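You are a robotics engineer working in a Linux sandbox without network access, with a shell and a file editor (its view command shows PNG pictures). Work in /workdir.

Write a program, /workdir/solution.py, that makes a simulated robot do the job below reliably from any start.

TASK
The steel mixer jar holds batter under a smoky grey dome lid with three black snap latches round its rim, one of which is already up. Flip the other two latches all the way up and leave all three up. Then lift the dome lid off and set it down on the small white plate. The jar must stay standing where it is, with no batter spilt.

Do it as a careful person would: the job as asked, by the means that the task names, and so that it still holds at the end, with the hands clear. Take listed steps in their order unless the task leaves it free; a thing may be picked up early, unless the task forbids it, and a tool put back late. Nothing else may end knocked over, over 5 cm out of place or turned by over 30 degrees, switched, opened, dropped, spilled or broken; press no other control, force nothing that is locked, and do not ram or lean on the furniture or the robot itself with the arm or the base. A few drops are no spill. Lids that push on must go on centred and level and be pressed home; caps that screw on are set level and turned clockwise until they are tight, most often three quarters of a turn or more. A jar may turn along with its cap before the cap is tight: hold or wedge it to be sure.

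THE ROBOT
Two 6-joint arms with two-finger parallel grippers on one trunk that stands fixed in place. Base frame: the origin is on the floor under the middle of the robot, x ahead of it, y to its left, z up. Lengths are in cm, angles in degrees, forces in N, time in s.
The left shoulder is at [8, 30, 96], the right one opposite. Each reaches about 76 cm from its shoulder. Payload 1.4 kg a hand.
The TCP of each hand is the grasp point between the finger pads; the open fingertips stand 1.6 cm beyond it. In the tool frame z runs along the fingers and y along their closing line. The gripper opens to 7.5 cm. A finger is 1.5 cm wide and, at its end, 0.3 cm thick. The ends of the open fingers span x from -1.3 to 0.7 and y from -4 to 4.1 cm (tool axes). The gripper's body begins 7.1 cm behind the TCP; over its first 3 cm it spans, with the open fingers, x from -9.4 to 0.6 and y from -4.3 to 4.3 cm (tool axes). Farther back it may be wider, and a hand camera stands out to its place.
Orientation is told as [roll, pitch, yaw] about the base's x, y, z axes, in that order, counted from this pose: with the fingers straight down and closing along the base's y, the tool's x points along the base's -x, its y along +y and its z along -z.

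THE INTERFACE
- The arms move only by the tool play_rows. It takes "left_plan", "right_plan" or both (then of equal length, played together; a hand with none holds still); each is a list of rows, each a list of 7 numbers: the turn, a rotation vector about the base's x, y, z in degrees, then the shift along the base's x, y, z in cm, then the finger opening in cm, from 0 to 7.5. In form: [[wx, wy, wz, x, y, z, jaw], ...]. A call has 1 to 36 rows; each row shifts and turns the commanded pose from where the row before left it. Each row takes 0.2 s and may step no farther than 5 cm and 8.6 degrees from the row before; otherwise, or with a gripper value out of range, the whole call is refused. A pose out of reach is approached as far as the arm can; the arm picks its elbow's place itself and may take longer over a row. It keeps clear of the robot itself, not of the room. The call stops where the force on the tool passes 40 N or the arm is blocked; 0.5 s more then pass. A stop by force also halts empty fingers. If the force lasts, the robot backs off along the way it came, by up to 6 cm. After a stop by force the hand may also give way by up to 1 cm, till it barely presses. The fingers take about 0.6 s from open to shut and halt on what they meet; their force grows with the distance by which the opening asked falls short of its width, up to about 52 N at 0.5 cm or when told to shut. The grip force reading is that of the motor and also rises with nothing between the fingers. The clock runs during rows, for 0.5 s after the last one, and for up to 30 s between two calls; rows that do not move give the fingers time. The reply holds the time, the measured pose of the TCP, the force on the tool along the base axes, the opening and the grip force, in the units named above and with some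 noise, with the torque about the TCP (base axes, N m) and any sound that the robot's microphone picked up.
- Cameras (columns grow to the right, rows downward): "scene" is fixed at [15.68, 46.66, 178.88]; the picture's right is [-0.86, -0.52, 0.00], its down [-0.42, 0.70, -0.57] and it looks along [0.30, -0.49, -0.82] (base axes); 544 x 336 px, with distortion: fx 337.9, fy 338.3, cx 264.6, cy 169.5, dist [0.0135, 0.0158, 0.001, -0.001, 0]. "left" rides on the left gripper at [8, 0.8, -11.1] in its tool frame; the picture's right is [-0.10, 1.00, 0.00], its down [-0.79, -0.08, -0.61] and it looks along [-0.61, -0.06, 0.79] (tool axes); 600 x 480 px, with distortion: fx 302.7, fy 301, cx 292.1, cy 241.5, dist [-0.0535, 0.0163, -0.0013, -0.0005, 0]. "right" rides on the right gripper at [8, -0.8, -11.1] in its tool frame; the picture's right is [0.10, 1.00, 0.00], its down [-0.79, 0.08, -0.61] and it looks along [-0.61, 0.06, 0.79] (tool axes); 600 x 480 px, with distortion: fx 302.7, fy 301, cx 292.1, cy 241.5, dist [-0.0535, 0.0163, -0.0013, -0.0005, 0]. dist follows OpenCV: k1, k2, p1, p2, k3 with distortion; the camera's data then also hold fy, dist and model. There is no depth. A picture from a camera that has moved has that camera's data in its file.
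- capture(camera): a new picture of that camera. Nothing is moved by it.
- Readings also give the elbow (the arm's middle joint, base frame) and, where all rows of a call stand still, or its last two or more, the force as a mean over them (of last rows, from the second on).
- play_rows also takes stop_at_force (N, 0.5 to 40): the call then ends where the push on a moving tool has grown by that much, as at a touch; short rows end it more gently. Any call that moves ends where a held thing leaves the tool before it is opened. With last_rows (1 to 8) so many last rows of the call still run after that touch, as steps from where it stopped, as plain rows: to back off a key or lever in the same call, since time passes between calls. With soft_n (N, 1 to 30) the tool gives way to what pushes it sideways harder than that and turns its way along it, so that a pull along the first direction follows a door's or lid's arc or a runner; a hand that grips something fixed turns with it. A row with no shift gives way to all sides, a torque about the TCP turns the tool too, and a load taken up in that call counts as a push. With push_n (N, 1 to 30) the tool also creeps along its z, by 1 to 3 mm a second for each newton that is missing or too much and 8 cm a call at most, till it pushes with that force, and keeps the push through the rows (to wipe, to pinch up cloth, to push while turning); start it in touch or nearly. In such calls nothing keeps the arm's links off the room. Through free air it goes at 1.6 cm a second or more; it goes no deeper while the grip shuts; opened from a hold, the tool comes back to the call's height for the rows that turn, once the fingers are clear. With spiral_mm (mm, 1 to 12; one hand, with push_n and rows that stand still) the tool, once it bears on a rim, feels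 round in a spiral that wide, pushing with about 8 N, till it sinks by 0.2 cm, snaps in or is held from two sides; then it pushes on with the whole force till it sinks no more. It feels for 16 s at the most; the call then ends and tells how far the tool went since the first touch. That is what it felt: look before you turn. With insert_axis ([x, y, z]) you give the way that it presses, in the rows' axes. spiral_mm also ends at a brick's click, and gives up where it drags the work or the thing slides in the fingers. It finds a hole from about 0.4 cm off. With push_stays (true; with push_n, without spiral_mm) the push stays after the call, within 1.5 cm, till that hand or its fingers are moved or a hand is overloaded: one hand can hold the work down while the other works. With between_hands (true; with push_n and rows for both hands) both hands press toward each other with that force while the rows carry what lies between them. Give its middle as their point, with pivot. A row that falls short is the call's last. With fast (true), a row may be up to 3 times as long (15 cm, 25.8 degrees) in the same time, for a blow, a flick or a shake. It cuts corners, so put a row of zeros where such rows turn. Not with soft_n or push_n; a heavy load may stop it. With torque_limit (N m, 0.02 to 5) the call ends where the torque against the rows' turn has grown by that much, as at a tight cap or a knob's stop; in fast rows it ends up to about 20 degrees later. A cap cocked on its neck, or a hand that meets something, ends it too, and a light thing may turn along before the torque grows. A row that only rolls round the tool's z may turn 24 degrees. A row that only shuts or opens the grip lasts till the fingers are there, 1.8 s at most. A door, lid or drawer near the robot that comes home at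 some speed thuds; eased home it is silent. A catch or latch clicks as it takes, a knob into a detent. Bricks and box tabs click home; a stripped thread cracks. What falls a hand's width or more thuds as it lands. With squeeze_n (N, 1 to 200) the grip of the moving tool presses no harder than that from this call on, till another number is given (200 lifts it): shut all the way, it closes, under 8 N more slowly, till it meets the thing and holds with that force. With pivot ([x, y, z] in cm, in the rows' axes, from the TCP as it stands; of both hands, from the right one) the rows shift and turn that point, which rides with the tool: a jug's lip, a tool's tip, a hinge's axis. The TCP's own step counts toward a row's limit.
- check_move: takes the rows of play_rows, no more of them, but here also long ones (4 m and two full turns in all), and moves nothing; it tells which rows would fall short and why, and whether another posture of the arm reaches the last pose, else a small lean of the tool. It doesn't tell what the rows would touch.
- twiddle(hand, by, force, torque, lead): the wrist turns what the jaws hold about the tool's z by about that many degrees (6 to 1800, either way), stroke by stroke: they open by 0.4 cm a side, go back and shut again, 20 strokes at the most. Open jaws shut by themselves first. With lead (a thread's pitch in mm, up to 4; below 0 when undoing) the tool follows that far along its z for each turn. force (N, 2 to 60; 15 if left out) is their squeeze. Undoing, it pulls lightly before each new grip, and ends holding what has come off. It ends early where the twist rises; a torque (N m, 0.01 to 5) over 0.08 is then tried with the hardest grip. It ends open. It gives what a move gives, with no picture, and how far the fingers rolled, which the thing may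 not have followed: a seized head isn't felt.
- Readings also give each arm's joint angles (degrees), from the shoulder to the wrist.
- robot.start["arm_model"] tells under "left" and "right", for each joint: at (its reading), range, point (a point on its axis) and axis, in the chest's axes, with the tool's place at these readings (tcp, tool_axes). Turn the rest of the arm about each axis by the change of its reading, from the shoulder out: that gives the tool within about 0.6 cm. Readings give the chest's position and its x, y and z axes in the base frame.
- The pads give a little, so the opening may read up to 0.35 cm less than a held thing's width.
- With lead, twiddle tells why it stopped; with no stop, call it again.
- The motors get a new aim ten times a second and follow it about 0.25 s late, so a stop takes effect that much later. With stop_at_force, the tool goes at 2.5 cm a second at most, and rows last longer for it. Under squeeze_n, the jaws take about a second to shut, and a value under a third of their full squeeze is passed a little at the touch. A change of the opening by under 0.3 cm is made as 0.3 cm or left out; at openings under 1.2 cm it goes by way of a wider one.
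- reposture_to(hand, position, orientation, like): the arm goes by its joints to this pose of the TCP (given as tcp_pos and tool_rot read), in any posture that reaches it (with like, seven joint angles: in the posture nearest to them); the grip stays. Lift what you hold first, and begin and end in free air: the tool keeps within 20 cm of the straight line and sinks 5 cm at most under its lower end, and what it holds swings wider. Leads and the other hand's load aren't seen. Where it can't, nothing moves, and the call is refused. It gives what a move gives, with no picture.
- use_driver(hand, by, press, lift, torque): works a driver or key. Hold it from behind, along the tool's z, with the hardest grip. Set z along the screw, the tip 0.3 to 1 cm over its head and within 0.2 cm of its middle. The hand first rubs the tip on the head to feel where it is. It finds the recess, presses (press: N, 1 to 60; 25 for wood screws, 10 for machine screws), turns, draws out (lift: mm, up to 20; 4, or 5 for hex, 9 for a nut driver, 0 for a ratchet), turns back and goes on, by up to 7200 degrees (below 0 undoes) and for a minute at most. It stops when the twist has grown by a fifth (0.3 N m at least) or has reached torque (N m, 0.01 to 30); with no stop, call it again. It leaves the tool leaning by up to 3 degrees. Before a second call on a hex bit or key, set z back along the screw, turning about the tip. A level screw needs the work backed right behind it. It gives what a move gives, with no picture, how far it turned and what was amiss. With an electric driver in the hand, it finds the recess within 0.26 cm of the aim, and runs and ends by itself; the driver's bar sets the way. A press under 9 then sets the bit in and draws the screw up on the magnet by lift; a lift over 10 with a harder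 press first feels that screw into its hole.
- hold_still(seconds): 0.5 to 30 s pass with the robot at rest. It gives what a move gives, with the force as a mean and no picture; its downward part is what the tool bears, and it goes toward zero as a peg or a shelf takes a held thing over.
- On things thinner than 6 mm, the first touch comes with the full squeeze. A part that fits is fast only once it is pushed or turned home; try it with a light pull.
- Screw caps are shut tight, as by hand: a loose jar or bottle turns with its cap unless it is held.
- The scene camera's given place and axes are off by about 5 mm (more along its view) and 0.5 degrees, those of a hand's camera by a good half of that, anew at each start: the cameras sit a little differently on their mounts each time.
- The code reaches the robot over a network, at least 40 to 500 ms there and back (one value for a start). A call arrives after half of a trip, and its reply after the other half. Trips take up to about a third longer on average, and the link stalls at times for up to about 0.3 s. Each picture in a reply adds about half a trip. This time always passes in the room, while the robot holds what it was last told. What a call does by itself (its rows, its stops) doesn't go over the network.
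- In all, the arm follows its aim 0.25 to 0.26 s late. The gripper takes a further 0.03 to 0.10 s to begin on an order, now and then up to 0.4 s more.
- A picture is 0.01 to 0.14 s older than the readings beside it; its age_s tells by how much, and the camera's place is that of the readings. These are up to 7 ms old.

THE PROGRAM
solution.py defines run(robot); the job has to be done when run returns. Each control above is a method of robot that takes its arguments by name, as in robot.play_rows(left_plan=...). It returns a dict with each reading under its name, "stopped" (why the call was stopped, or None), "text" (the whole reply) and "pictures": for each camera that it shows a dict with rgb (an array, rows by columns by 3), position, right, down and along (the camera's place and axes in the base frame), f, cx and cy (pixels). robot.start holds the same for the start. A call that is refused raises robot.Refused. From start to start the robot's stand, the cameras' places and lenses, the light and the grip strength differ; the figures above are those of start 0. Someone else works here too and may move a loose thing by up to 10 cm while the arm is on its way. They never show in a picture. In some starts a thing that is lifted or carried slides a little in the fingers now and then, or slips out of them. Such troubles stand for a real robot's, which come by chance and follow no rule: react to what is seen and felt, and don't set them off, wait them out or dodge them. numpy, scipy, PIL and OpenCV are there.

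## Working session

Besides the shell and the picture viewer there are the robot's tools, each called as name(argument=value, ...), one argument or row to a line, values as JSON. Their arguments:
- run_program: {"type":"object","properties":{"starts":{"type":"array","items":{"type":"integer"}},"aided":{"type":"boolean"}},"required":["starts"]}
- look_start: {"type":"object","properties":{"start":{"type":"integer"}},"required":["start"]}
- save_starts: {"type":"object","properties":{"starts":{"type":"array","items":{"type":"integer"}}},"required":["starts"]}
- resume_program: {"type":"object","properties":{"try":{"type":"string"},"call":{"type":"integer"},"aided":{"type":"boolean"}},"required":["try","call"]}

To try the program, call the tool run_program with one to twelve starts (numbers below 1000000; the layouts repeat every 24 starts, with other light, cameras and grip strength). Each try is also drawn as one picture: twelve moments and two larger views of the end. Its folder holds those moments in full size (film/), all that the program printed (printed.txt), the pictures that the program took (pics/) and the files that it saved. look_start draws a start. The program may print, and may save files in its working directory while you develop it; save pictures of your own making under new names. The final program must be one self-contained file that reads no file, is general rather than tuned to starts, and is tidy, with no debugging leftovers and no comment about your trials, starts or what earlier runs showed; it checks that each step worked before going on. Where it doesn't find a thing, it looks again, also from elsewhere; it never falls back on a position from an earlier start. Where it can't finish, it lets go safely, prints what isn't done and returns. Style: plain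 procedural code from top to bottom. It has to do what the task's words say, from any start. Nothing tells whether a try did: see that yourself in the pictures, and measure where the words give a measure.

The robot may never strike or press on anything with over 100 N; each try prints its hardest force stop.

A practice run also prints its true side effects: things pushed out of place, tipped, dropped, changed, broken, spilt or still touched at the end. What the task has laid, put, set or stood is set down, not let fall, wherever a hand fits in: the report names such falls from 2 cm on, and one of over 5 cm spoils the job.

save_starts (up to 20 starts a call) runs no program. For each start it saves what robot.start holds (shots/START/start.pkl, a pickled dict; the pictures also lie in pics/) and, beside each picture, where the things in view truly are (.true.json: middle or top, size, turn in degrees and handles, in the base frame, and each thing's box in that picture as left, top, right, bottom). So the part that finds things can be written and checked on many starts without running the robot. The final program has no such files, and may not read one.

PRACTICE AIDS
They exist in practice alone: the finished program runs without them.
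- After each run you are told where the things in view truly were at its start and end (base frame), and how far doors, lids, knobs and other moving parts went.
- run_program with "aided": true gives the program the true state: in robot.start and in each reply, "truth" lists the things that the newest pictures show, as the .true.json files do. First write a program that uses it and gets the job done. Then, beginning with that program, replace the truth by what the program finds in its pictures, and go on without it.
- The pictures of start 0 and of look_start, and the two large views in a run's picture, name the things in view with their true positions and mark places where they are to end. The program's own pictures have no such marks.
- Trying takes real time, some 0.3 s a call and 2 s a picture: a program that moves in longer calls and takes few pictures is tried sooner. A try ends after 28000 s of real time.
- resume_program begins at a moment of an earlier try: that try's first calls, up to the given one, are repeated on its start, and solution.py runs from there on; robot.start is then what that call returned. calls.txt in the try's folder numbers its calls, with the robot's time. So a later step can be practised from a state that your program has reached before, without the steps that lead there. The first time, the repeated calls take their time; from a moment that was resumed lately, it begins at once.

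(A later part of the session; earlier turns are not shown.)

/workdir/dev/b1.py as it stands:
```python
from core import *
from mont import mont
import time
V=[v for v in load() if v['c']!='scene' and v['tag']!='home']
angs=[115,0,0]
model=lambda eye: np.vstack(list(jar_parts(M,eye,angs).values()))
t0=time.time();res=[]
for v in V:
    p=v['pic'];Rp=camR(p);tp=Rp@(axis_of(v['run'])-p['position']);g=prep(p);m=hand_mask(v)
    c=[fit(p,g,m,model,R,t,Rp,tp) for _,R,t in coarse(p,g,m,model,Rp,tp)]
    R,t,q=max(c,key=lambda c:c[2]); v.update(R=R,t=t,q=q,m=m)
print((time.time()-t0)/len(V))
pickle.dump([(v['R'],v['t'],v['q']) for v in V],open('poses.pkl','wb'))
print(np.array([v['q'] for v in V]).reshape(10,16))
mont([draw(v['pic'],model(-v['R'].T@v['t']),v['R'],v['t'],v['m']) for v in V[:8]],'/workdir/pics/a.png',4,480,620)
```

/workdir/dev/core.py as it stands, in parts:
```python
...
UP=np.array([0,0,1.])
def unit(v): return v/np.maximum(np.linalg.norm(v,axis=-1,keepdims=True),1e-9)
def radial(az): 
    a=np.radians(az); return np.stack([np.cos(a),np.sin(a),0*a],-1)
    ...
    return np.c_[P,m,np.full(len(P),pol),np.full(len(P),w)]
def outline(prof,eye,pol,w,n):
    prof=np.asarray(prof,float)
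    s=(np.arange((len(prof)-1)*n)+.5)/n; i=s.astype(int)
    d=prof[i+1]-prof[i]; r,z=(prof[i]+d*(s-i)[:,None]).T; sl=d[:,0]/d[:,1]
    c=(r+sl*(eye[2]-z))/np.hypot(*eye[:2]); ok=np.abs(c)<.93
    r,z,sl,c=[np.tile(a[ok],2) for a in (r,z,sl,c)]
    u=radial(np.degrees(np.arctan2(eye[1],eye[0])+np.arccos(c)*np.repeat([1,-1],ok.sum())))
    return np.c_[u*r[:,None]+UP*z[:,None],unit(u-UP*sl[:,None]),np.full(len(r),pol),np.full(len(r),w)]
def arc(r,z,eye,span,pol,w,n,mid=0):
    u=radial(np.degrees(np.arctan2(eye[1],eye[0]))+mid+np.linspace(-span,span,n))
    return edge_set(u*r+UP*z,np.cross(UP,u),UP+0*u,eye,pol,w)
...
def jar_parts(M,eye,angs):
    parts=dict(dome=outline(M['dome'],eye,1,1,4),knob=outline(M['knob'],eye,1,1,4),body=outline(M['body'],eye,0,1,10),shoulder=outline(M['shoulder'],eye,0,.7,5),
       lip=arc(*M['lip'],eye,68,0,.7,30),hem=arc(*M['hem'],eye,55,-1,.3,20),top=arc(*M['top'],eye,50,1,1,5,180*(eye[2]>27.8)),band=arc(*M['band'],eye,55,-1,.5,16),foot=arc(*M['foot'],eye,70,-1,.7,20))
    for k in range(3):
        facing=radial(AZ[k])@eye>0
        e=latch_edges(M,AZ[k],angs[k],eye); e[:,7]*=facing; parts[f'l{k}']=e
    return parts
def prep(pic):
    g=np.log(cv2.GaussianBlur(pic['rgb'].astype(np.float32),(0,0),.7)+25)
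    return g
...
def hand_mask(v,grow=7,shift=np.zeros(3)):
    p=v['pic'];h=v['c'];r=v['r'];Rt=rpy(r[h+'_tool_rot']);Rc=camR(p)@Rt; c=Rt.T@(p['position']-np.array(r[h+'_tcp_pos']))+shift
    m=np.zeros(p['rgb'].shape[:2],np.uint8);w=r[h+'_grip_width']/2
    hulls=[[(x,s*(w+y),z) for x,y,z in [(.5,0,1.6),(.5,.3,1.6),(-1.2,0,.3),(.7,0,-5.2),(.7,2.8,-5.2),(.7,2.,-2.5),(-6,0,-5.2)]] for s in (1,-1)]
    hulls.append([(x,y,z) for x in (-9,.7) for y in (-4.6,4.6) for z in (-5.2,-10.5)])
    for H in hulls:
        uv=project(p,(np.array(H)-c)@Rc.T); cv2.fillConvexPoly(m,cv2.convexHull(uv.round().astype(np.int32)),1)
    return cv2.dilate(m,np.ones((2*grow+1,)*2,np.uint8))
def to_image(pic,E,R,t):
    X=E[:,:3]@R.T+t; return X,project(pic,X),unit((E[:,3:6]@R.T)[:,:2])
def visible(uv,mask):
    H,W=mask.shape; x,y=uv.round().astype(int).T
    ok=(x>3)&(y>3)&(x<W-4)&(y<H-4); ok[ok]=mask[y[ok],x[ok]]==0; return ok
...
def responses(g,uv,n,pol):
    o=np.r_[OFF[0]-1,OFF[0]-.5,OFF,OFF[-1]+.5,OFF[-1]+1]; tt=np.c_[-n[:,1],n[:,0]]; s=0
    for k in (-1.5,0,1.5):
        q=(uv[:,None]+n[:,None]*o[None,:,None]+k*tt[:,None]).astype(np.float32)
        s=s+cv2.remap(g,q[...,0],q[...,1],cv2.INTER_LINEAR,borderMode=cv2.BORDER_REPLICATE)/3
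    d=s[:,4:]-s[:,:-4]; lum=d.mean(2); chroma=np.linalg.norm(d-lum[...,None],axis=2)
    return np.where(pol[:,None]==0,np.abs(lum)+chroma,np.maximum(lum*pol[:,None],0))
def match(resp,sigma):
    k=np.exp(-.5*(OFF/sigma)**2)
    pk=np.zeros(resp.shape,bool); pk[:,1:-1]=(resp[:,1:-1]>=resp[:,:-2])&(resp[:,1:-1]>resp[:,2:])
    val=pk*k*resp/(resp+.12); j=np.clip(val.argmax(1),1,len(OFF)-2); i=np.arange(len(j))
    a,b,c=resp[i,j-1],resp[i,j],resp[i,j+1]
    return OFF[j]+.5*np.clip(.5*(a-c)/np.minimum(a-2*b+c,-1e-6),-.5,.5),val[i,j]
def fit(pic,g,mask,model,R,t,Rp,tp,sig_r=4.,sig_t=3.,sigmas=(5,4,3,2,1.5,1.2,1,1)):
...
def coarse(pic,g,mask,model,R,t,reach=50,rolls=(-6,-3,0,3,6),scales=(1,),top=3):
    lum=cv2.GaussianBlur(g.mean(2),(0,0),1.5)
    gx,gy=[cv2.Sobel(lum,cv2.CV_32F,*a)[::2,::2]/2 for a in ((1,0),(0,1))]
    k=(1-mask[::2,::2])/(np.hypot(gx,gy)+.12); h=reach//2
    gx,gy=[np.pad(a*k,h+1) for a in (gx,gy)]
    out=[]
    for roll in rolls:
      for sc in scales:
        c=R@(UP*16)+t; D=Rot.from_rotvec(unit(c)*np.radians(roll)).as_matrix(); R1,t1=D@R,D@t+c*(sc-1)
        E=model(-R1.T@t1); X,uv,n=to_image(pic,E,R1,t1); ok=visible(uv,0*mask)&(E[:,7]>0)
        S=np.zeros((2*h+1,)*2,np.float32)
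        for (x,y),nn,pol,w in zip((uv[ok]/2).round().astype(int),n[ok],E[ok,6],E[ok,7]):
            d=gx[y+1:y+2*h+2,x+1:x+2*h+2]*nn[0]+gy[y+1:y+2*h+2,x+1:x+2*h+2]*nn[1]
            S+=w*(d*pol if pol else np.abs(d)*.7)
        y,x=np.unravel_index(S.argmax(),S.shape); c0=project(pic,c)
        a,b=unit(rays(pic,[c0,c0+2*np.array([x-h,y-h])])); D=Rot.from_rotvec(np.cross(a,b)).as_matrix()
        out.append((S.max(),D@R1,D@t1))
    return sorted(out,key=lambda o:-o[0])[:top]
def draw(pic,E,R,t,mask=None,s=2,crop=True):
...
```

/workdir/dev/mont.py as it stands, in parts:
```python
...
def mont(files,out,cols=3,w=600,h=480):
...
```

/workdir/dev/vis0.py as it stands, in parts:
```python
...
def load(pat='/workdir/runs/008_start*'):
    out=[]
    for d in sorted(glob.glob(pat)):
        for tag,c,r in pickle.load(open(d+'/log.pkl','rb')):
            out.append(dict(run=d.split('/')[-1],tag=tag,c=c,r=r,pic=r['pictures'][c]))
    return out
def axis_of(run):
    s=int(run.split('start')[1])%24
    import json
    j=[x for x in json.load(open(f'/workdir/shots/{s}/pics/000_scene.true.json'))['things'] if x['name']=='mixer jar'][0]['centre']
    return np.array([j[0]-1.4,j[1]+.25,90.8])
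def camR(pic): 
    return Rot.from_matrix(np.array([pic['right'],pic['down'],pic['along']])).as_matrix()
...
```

```bash
cd /workdir/dev; for f in lib0.py lib1.py e5.py e6.py kin.py mont.py; do echo "=== $f"; cat $f; done
```

```text
=== lib0.py
import numpy as np, pickle, cv2
from scipy.spatial.transform import Rotation as Rot
np.set_printoptions(precision=2,suppress=True,linewidth=160)
R0=np.diag([-1.,1,-1])
def rpy(r): return Rot.from_euler('xyz',r,degrees=True).as_matrix()@R0
def torpy(R): return Rot.from_matrix(R@R0).as_euler('xyz',degrees=True)
S={}
def init(robot):
    S['r']=robot; S['last']=robot.start; S['log']=[]
    for h in ('left','right'):
        S[h]=[np.array(robot.start[h+'_tcp_pos'],float),rpy(robot.start[h+'_tool_rot']),robot.start[h+'_grip_width']]
        S[h][2]=min(S[h][2],7.5)
def rows_to(h,p,R,jaw,step=3.,turn=6.):
    p0,Rc,j0=S[h]
    p=p0 if p is None else np.array(p,float); R=Rc if R is None else R; jaw=j0 if jaw is None else jaw
    w=np.degrees(Rot.from_matrix(R@Rc.T).as_rotvec())
    n=int(max(1,np.ceil(np.linalg.norm(p-p0)/step),np.ceil(np.linalg.norm(w)/turn)))
    S[h]=[p,R,jaw]
    return [[*map(float,w/n),*map(float,(p-p0)/n),float(jaw)]]*n
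def show(h,r,tag=''):
    print(tag,h,'t',r['time'],'cmd',S[h][0],torpy(S[h][1]),'got',r[h+'_tcp_pos'],r[h+'_tool_rot'],'F',r[h+'_ft_force'],'w',r[h+'_grip_width'],r[h+'_finger_force'],'q',r[h+'_joint angles'],r['stopped'] or '',[l for l in r['text'].split('\n') if 'sound' in l or 'heard' in l or 'microphone' in l])
def go(h,p=None,R=None,jaw=None,step=3.,turn=6.,still=0,tag='',**kw):
    rows=rows_to(h,p,R,jaw,step,turn)
    rows+=[[0,0,0,0,0,0,float(S[h][2])]]*still
    for i in range(0,len(rows),36):
        r=S['r'].play_rows(**{h+'_plan':rows[i:i+36]},**kw)
        if r['stopped']: break
    S['last']=r; show(h,r,tag)
    return r
def snap(c,tag):
    r=S['r'].capture(camera=c)
    S['log'].append((tag,c,r))
    return r
def save():
    pickle.dump(S['log'],open('log.pkl','wb'))
def truth(name):
    for r in [x[2] for x in S['log'][::-1]]+[S['last'],S['r'].start]:
        t=r.get('truth') or []
        if isinstance(t,dict): t=t.get('things',t)
        for x in t:
            if x['name']==name: return x
def pose(h):
    r=S['last']; return np.array(r[h+'_tcp_pos'],float),rpy(r[h+'_tool_rot'])
def settle(h,p,R,n=3,tol=0.12,**kw):
    go(h,p,R,still=1,**kw)
    for i in range(n):
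        e=p-pose(h)[0]
        if np.linalg.norm(e)<tol: break
        go(h,S[h][0]+e*0.8,still=1,tag='  fix')
def report(tag):
    snap('scene',tag)
    for n in ['right lid clamp','back lid clamp','front lid clamp','mixer jar','dome lid','lid stopper']:
        x=truth(n)
        if x: print('   ',tag,n,x['centre'],x.get('now'),x.get('yaw'),x.get('tilt'))
=== lib1.py
def report(tag):
    snap('scene',tag)
    o=''
    for n in ['right lid clamp','back lid clamp','front lid clamp','mixer jar','dome lid','lid stopper']:
        x=truth(n)
        if x: o+=f" | {n[:5]} "+(str(x['now']) if 'now' in x else f"{x['centre']} {x.get('yaw')} {x.get('tilt')}")
    print('    >>',tag,o)
def show(h,r,tag=''):
    p=np.array(r[h+'_tcp_pos']); w=np.degrees(Rot.from_matrix(rpy(r[h+'_tool_rot'])@S[h][1].T).as_rotvec())
    print(tag,h[0],r['time'],'cmd',S[h][0],'err',p-S[h][0],w.round(1),'F',r[h+'_ft_force'],'w',r[h+'_grip_width'],r[h+'_finger_force'],r['stopped'] or '',[l for l in r['text'].split('\n') if 'heard' in l] or '')
=== e5.py
Z=np.array([0,0,1.])
def latch(h,name):
    L=truth(name); piv=np.array(L['pivot']); ax=np.array(L['axis']); u=np.cross(Z,ax); u/=np.linalg.norm(u)
    az=np.degrees(np.arctan2(-u[1],-u[0])); print(u,az)
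    def at(a,pitch,rad=4.0,G=np.array([-0.1,0,0.9]),out=0):
        t=np.radians(22+a); R=rpy([0,pitch,az])
        return piv+rad*(u*np.sin(t)-Z*np.cos(t))+u*out-R@G,R
    settle(h,*at(0,-100,out=4),jaw=3.5)
    settle(h,*at(0,-100),step=1)
    go(h,jaw=0,still=3,squeeze_n=20)
    off=S[h][0]-at(0,-100)[0]
    rows=[]
    for a in range(4,53,4):
        p,R=at(a,-100+a); rows+=rows_to(h,p+off,R,None)
    S['last']=S['r'].play_rows(**{h+'_plan':rows}); show(h,S['last'])
    go(h,jaw=3.5,still=2); report('rel')
    go(h,S[h][0]+u*3)
    L=truth(name); piv=np.array(L['pivot'])
    T=np.array([-0.3,0,1.5])
    go(h,*at(10,-100,5.8,T,out=3),jaw=0.5,still=2)
    go(h,*at(10,-100,5.8,T),step=1)
    rows=[]
    for a in range(30,121,5):
        rows+=rows_to(h,*at(a,-100+a*.12,4.0,T),None)
    S['last']=S['r'].play_rows(**{h+'_plan':rows}); show(h,S['last'])
    go(h,S[h][0]+u*5-Z*2); snap(h,'out'); report('end')
def run(robot):
    init(robot)
    go('left',[32,28,110],rpy([0,-30,-20]))
    go('right',[32,-30,110],rpy([0,-30,20]))
    go('right',[42,-20,110],rpy([0,-70,50]))
    latch('left','right lid clamp')
    latch('right','back lid clamp')
    go('right',[42,-4,113],rpy([0,-55,40]),jaw=7.5)
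    go('left',[46,18,110],rpy([0,-75,-59]),jaw=4)
    snap('left','x'); snap('right','x');report('x')
    save()
=== e6.py
Z=np.array([0,0,1.])
def run(robot):
    init(robot)
    j=np.array(truth('mixer jar')['centre']); C=np.array([j[0]-1.4,j[1]+.3,0])
    def view(h,az,pitch,d,z,tag,jaw=None):
        u=np.array([np.cos(np.radians(az)),np.sin(np.radians(az)),0])
        go(h,C-u*d+[0,0,z],rpy([0,pitch,az]),jaw=jaw,still=2)
        snap(h,tag)
    for h,s in (('left',1),('right',-1)):
        p=S[h][0].copy(); p[2]=104; p[0]=min(p[0],29)
        go(h,p)
        go(h,[30,s*42,110],rpy([0,-45,0]),still=1); snap(h,'home')
    snap('scene','s')
    for h,s in (('left',1),('right',-1)):
        az=-59*s
        view(h,az,-60,21,112,'far')
        view(h,az,-80,15,106,'p80',jaw=4.5)
        view(h,az,-95,15,106,'p95')
        view(h,az,-95,12.5,106,'p95n')
        view(h,az,-60,15,110,'p60',jaw=7.5)
        view(h,-28*s,-60,15,111,'side')
        view(h,-28*s,-75,9,118,'knob')
        view(h,-28*s,-60,20,114,'back')
        go(h,[30,s*42,110],rpy([0,-45,0]))
    save()
=== kin.py
import numpy as np, pickle
from scipy.spatial.transform import Rotation as Rot
from scipy.optimize import least_squares
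R0=np.diag([-1.,1,-1])
def rpy(r): return Rot.from_euler('xyz',r,degrees=True).as_matrix()@R0
def torpy(R): return Rot.from_matrix(R@R0).as_euler('xyz',degrees=True)
D=pickle.load(open('/workdir/shots/0/start.pkl','rb'))
def fk(side,q,pts=False):
    m=D['arm_model'][side]
    R=np.eye(3);t=np.zeros(3);P=[]
    for i in range(7):
        a=np.array(m['axis'][i]);p=np.array(m['point'][i])
        P.append(R@p+t+[0,0,96])
        if not a.any(): continue
        Ri=Rot.from_rotvec(a/np.linalg.norm(a)*np.radians(q[i]-m['at'][i])).as_matrix()
        t=R@(p-Ri@p)+t;R=R@Ri
    A=np.array(m['tool_axes']).T
    o=(R@np.array(m['tcp'])+t+[0,0,96],R@A)
    return o+(np.array(P),) if pts else o
def ik(side,p,R,q0=None):
    m=D['arm_model'][side]
    idx=[0,1,3,4,5,6]
    lo=np.array(m['range'])[idx,0];hi=np.array(m['range'])[idx,1]
    q0=np.array(m['at'] if q0 is None else q0,float)
    def f(x):
        q=np.zeros(7);q[idx]=x
        pp,RR=fk(side,q)
        return np.r_[pp-p,Rot.from_matrix(RR@R.T).as_rotvec()*20]
    r=least_squares(f,np.clip(q0[idx],lo+.1,hi-.1),bounds=(lo,hi))
    q=np.zeros(7);q[idx]=r.x
    return q,np.linalg.norm(r.fun)
if __name__=='__main__':
    np.set_printoptions(precision=1,suppress=True)
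    for p,r in [([56,1,118],[0,0,0]),([56,1,118],[0,0,-30]),([61,1,118],[0,0,-30]),([61,1,125],[0,0,-30]),([61,1,125],[0,-20,-30]),([56,1,130],[0,-20,-30]),([51,9,106],[0,0,-60]),([51,9,106],[0,-30,-60]),([51,9,106],[0,-60,-60]),([51,9,106],[0,-90,-60]),([51,9,106],[0,-110,-60]),([51,9,106],[0,-90,-40]),([56,9,106],[0,-90,-60]),([56,4,106],[0,-45,-60]),([44,27,100],[0,0,0]),([44,27,100],[0,-30,0])]:
        print(p,r,*ik('left',np.array(p,float),rpy(r)))
=== mont.py
import sys,cv2,numpy as np
def mont(files,out,cols=3,w=600,h=480):
    ims=[]
    for f in files:
        im=cv2.imread(f) if isinstance(f,str) else f
        if isinstance(f,str) and ('left' in f or 'right' in f): im=im[::-1,::-1].copy()
        s=min(w/im.shape[1],h/im.shape[0]); im=cv2.resize(im,None,fx=s,fy=s,interpolation=cv2.INTER_CUBIC)
        c=np.zeros((h,w,3),np.uint8); c[:im.shape[0],:im.shape[1]]=im[:h,:w]
        if isinstance(f,str): cv2.putText(c,f.split('/')[-1],(5,20),0,.6,(0,0,255),2)
        ims.append(c)
    while len(ims)%cols: ims.append(np.zeros((h,w,3),np.uint8))
    cv2.imwrite(out,np.vstack([np.hstack(ims[i:i+cols]) for i in range(0,len(ims),cols)]))
if __name__=='__main__':
    mont(sys.argv[2:],sys.argv[1])
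```

```bash
cd /workdir/dev; python - <<'E'
import re
s=open('core.py').read()
old=s[s.index("CAMT={"):s.index("    hulls=[[")]
new='''def cam_tool(h):
    s=1 if h=='left' else -1
    Rc=Rot.from_matrix(np.array([[-.1*s,1,0],[-.79,-.08*s,-.61],[-.61,-.06*s,.79]])).as_matrix()
    return Rc,np.array([8,.8*s,-11.1])
JAW=dict(home=7.5,far=7.5,p80=4.5,p95=4.5,p95n=4.5,p60=7.5,side=7.5,knob=7.5,back=7.5)
def hand_mask(v,grow=7,shift=np.zeros(3)):
    p=v['pic'];h=v['c'];Rc,c=cam_tool(h); c=c+shift
    m=np.zeros(p['rgb'].shape[:2],np.uint8);w=v.get('jaw',JAW.get(v['tag']))/2
'''
open('core.py','w').write(s.replace(old,new))
E
time python b1.py
```

```text
0.18470001667737962
[[0.42 0.38 0.35 0.38 0.34 0.4  0.42 0.47 0.49 0.44 0.41 0.41 0.48 0.39 0.42 0.49]
 [0.45 0.43 0.39 0.39 0.47 0.45 0.49 0.48 0.47 0.41 0.39 0.37 0.45 0.44 0.46 0.47]
 [0.36 0.4  0.35 0.37 0.42 0.41 0.39 0.46 0.46 0.41 0.4  0.4  0.46 0.46 0.41 0.46]
 [0.43 0.41 0.36 0.36 0.43 0.42 0.46 0.47 0.44 0.39 0.35 0.33 0.43 0.39 0.36 0.47]
 [0.38 0.41 0.36 0.35 0.39 0.38 0.39 0.44 0.4  0.39 0.36 0.35 0.4  0.39 0.36 0.44]
 [0.26 0.38 0.36 0.38 0.37 0.38 0.41 0.44 0.48 0.41 0.4  0.36 0.45 0.41 0.43 0.47]
 [0.44 0.37 0.36 0.35 0.45 0.43 0.22 0.48 0.47 0.44 0.41 0.42 0.44 0.45 0.37 0.5 ]
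 [0.38 0.4  0.33 0.33 0.41 0.41 0.48 0.46 0.44 0.4  0.36 0.36 0.44 0.41 0.4  0.46]
 [0.36 0.36 0.35 0.38 0.36 0.39 0.43 0.41 0.45 0.35 0.37 0.35 0.43 0.41 0.42 0.46]
 [0.44 0.4  0.38 0.4  0.36 0.42 0.44 0.47 0.47 0.42 0.34 0.36 0.44 0.35 0.39 0.46]]
real	0m30.254s
user	0m30.203s
sys	0m0.206s
```

View /workdir/pics/a.png

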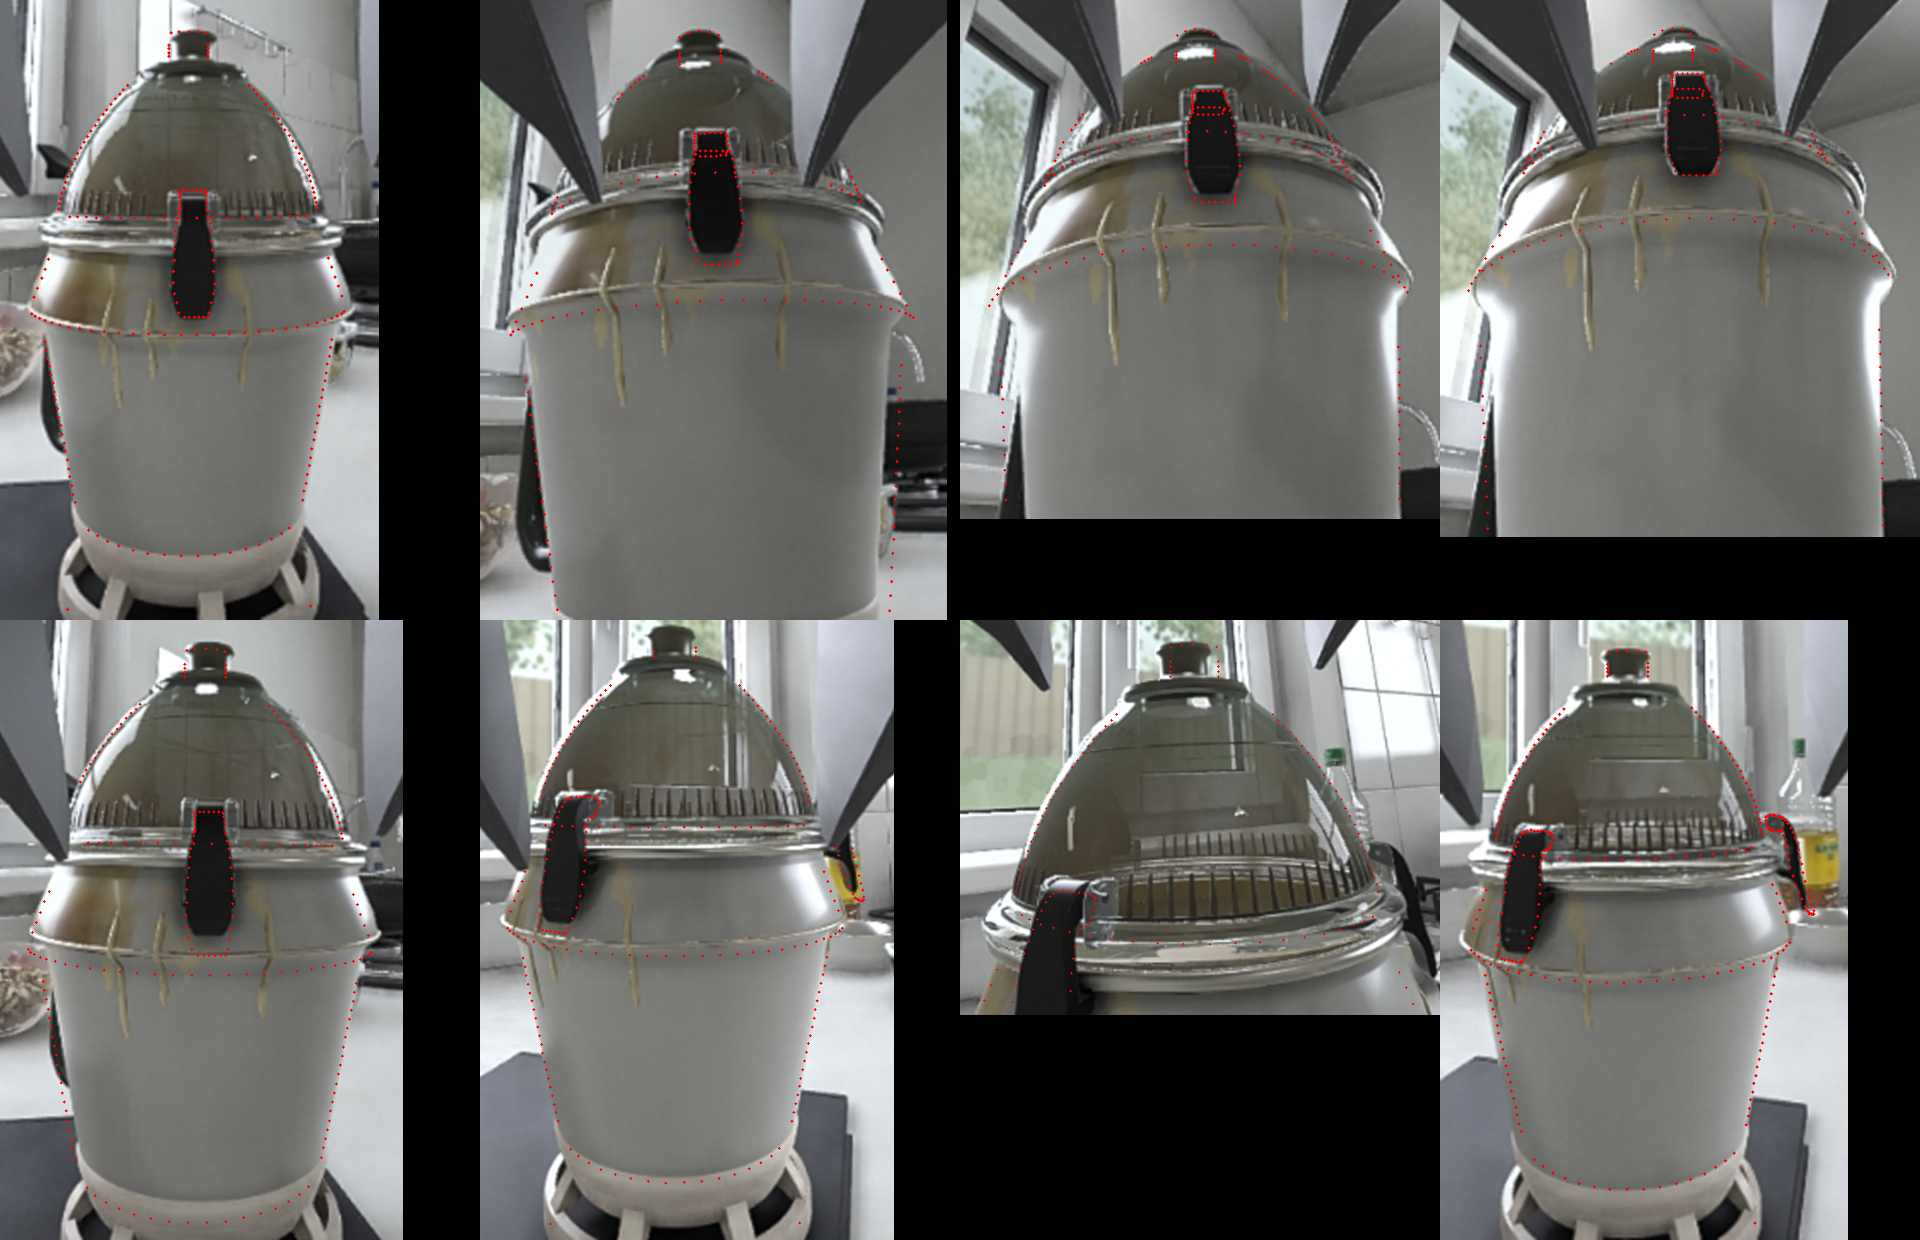

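```bash
cd /workdir/dev; python - <<'E'
s=open('core.py').read()
old=s[s.index("def outline("):s.index("def arc(")]
new='''def outline(prof,eye,pol,w,n):
    prof=np.asarray(prof,float)
    s=(np.arange((len(prof)-1)*n)+.5)/n; i=s.astype(int)
    d=prof[i+1]-prof[i]; r,z=(prof[i]+d*(s-i)[:,None]).T; sl=d[:,0]/d[:,1]
    c=(r+sl*(eye[2]-z))/np.hypot(*eye[:2]); k=len(c)
    r,z,sl,c=[np.tile(a,2) for a in (r,z,sl,c)]
    u=radial(np.degrees(np.arctan2(eye[1],eye[0])+np.arccos(np.clip(c,-1,1))*np.repeat([1,-1],k)))
    return np.c_[u*r[:,None]+UP*z[:,None],unit(u-UP*sl[:,None]),np.full(2*k,pol),w*(np.abs(c)<.85)]
'''
open('core.py','w').write(s.replace(old,new))
E
cat > v1.py <<'E'
from core import *
from mont import mont
V=[v for v in load() if v['c']!='scene' and v['tag']!='home']
P=pickle.load(open('poses.pkl','rb'))
ims=[]
for i in (16,16*3+7,16*4+8,16*8+15):
    v=V[i];R,t,q=P[i]; eye=-R.T@t; u=unit(np.cross(UP,eye*[1,1,0])); print(v['run'],v['tag'],eye)
    ims.append(v['pic']['rgb'][::-1,::-1,::-1][130:480,150:450].copy())
mont(ims,'/workdir/pics/a.png',2,900,1050)
E
python v1.py
```

```text
008_start1 far [-17.27  30.76  18.36]
008_start2 back [-29.6   14.68  21.53]
008_start22 far [-16.48 -30.6   19.01]
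008_start8 back [-30.86 -16.48  20.62]
```

View /workdir/pics/a.png

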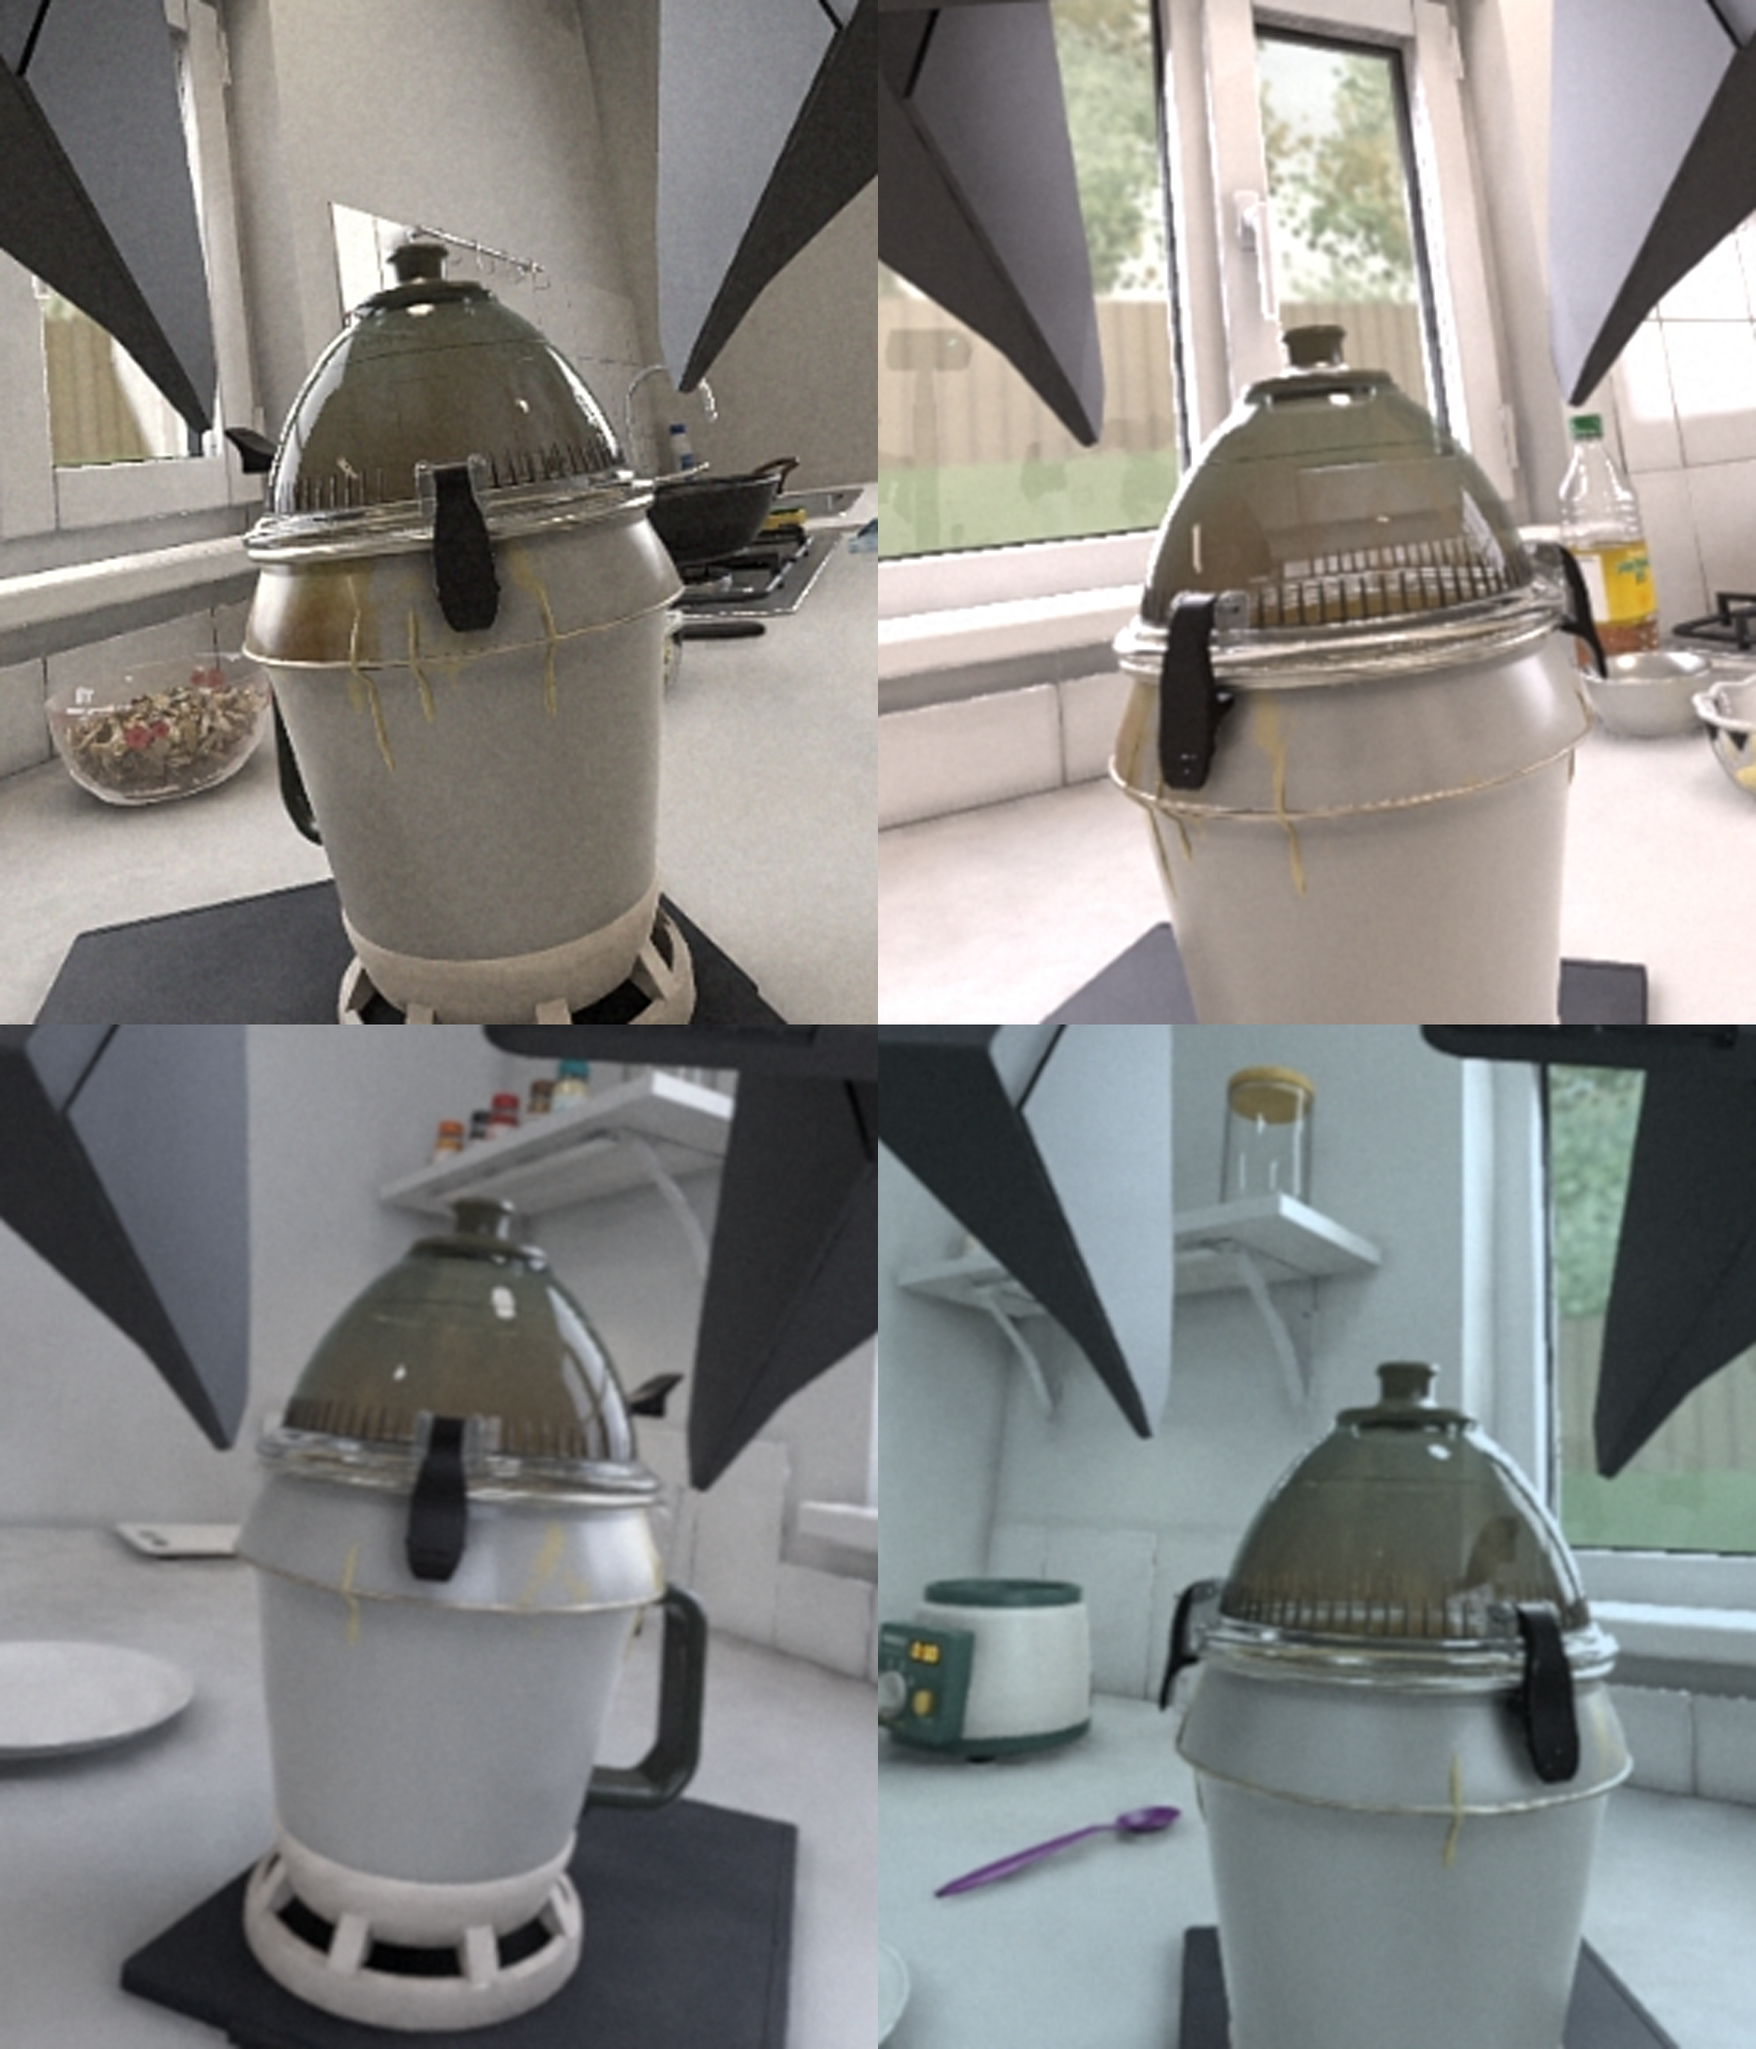

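```bash
cd /workdir/dev; python - <<'E'
s=open('core.py').read()
old=s[s.index("    return np.where(pol[:,None]==0"):s.index("def match(")]
new='''    ridge=np.linalg.norm(2*s[:,2:-2]-s[:,4:]-s[:,:-4],axis=2)
    return np.select([pol[:,None]==0,pol[:,None]==2],[np.abs(lum)+chroma,ridge],np.maximum(lum*pol[:,None],0))
'''
s=s.replace(old,new).replace("lip=arc(*M['lip'],eye,68,0,.7,30)","lip=arc(*M['lip'],eye,68,2,.7,30)").replace("S+=w*(d*pol if pol else np.abs(d)*.7)","S+=w*(d*pol if abs(pol)==1 else np.abs(d)*.7)")
open('core.py','w').write(s)
E
cat > ba.py <<'E'
from core import *
import core
from mont import mont
import time,copy,sys,os
V=[v for v in load() if v['c']!='scene' and v['tag']!='home']
for v in V: v.pop('r')
angs=[115,0,0]
if os.path.exists('M.pkl'): M=pickle.load(open('M.pkl','rb'))
else:
    M=copy.deepcopy(M); M['lip'][1]=13.8
M0=copy.deepcopy(M)
mk=lambda M:(lambda eye: np.vstack(list(jar_parts(M,eye,angs).values())))
par=[(k,(i,0),.5) for k in ('dome','knob','body','shoulder') for i in range(len(M[k]))]+[(k,(i,),.5) for k in ('lip','hem','top','band','foot') for i in (0,1)]
par=[(k,i,.004 if (k,i) in (('top',(1,)),('foot',(1,))) else s) for k,i,s in par]
par+=[('latch',(i,j),.05) for i in range(len(M['latch'])) for j in range(3)]
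for v in V:
    p=v['pic'];v['Rp']=camR(p);v['tp']=v['Rp']@(axis_of(v['run'])-p['position']);v['g']=prep(p).astype(np.float16);v['m']=hand_mask(v)
for it,sg in enumerate([3,3,2,2,1.5,1.5,1.2,1,1]):
    H=np.zeros((len(par),)*2);b=np.zeros(len(par));model=mk(M)
    Ms=[]
    for k,i,s in par:
        M2=copy.deepcopy(M);M2[k][i]+=.01;Ms.append(M2)
    for v in V:
        p=v['pic'];g=v['g'].astype(np.float32);m=v['m'];Rp,tp=v['Rp'],v['tp']
        if it in(0,3,6):
            c=[fit(p,g,m,model,R,t,Rp,tp) for _,R,t in coarse(p,g,m,model,Rp,tp,scales=(.96,1,1.04),top=4)]
            R,t,q=max(c,key=lambda c:c[2])
        else: R,t,q=fit(p,g,m,model,v['R'],v['t'],Rp,tp,sigmas=(2,1.5,1))
        v.update(R=R,t=t,q=q)
        if q<.33: continue
        eye=-R.T@t;E=model(eye);X,uv,n=to_image(p,E,R,t);ok=visible(uv,m)&(E[:,7]>0)
        dP=np.stack([(mk(M2)(eye)[ok,:3]-E[ok,:3])/.01 for M2 in Ms],2)
        E,X,uv,n=E[ok],X[ok],uv[ok],n[ok]
        o,qq=match(responses(g,uv,n,E[:,6]),sg)
        gX=p['f']*np.c_[n,-(n*X[:,:2]).sum(1)/X[:,2]]/X[:,2:]
        J=np.c_[np.cross(X,gX),gX];K=np.einsum('ni,nij->nj',gX@R,dP)
        w=E[:,7]*qq/(1+(o/sg)**2)/2
        Dr=R@Rp.T; pr=np.r_[Rot.from_matrix(Dr).as_rotvec(),t-Dr@tp]; Wp=np.diag([np.radians(4)**-2]*3+[3.**-2]*3)
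        A=np.linalg.inv(J.T@(J*w[:,None])+Wp);B=K.T@(J*w[:,None])
        H+=K.T@(K*w[:,None])-B@A@B.T;b+=K.T@(w*o)-B@A@(J.T@(w*o)-Wp@pr)
    W=np.array([s**-2 for k,i,s in par]);dv=np.array([M[k][i]-M0[k][i] for k,i,s in par])
    d=np.linalg.solve(H+np.diag(W),b-W*dv)*1.3
    for (k,i,s),x in zip(par,d): M[k][i]+=x
    print(it,np.mean([v['q'] for v in V]),np.abs(d).max(),flush=True)
pickle.dump(M,open('M.pkl','wb'))
for k in M: print(k,M[k].round(2).tolist())
pickle.dump([(v['R'],v['t'],v['q']) for v in V],open('poses.pkl','wb'))
print(np.array([v['q'] for v in V]).reshape(10,16))
model=mk(M)
mont([draw(v['pic'],model(-v['R'].T@v['t']),v['R'],v['t'],v['m']) for v in V[:8]],'/workdir/pics/a.png',4,480,620)
E
time python ba.py
```

```text
0 0.4243034704470697 0.3311924632732576
1 0.4544772516237119 0.33802797311149213
2 0.45973387726845355 0.12434166068012617
3 0.4720684590311467 0.10256879881805604
4 0.47367941645296846 0.08335428257535124
5 0.47636997669736536 0.09054695533597625
6 0.47603487031649216 0.051414696815056296
7 0.47993166368520546 0.02200914140589839
8 0.47967050009472595 0.01419724353966411
dome [[6.88, 18.3], [6.61, 19.3], [6.17, 20.5], [5.6, 21.7], [4.8, 22.9], [3.97, 24.0], [3.02, 25.0]]
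knob [[0.9, 26.5], [0.98, 27.4]]
body [[5.75, 4.2], [6.49, 8.2], [7.27, 12.2]]
shoulder [[8.21, 13.8], [7.33, 16.1]]
lip [8.12, 13.78]
hem [6.96, 17.98]
top [0.81, 27.75]
band [5.72, 4.19]
foot [6.91, -0.0]
latch [[-0.26, 0.2, 0.46], [0.08, 0.29, 0.45], [0.53, 0.26, 0.56], [1.01, -0.29, 0.46], [1.19, -1.14, 0.66], [1.21, -2.18, 0.83], [1.46, -3.56, 0.8], [1.82, -4.56, 0.43], [1.58, -4.45, 0.47], [1.14, -3.55, 0.79], [0.91, -2.19, 0.82], [0.88, -1.08, 0.69], [0.47, -0.49, 0.49], [-0.07, -0.28, 0.47]]
[[0.51 0.52 0.45 0.47 0.53 0.5  0.49 0.57 0.54 0.5  0.48 0.46 0.53 0.57 0.52 0.62]
 [0.54 0.52 0.44 0.44 0.55 0.49 0.49 0.57 0.52 0.46 0.46 0.45 0.5  0.55 0.51 0.58]
 [0.45 0.46 0.35 0.36 0.45 0.49 0.49 0.53 0.52 0.5  0.46 0.47 0.4  0.52 0.5  0.59]
 [0.49 0.47 0.38 0.4  0.51 0.53 0.45 0.55 0.5  0.43 0.43 0.42 0.49 0.53 0.52 0.57]
 [0.39 0.46 0.37 0.38 0.43 0.45 0.49 0.51 0.45 0.43 0.42 0.41 0.38 0.48 0.49 0.54]
 [0.41 0.44 0.38 0.43 0.39 0.45 0.47 0.51 0.52 0.45 0.47 0.44 0.52 0.55 0.52 0.59]
 [0.51 0.4  0.39 0.39 0.51 0.53 0.25 0.56 0.53 0.52 0.47 0.49 0.52 0.53 0.54 0.61]
 [0.48 0.43 0.34 0.37 0.5  0.51 0.51 0.55 0.5  0.46 0.39 0.43 0.49 0.55 0.5  0.6 ]
 [0.4  0.44 0.37 0.4  0.43 0.45 0.49 0.5  0.47 0.37 0.44 0.44 0.47 0.53 0.51 0.58]
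 [0.51 0.51 0.4  0.43 0.54 0.48 0.5  0.55 0.52 0.47 0.47 0.46 0.51 0.49 0.53 0.57]]
real	8m42.238s
user	9m24.455s
sys	0m0.574s
```

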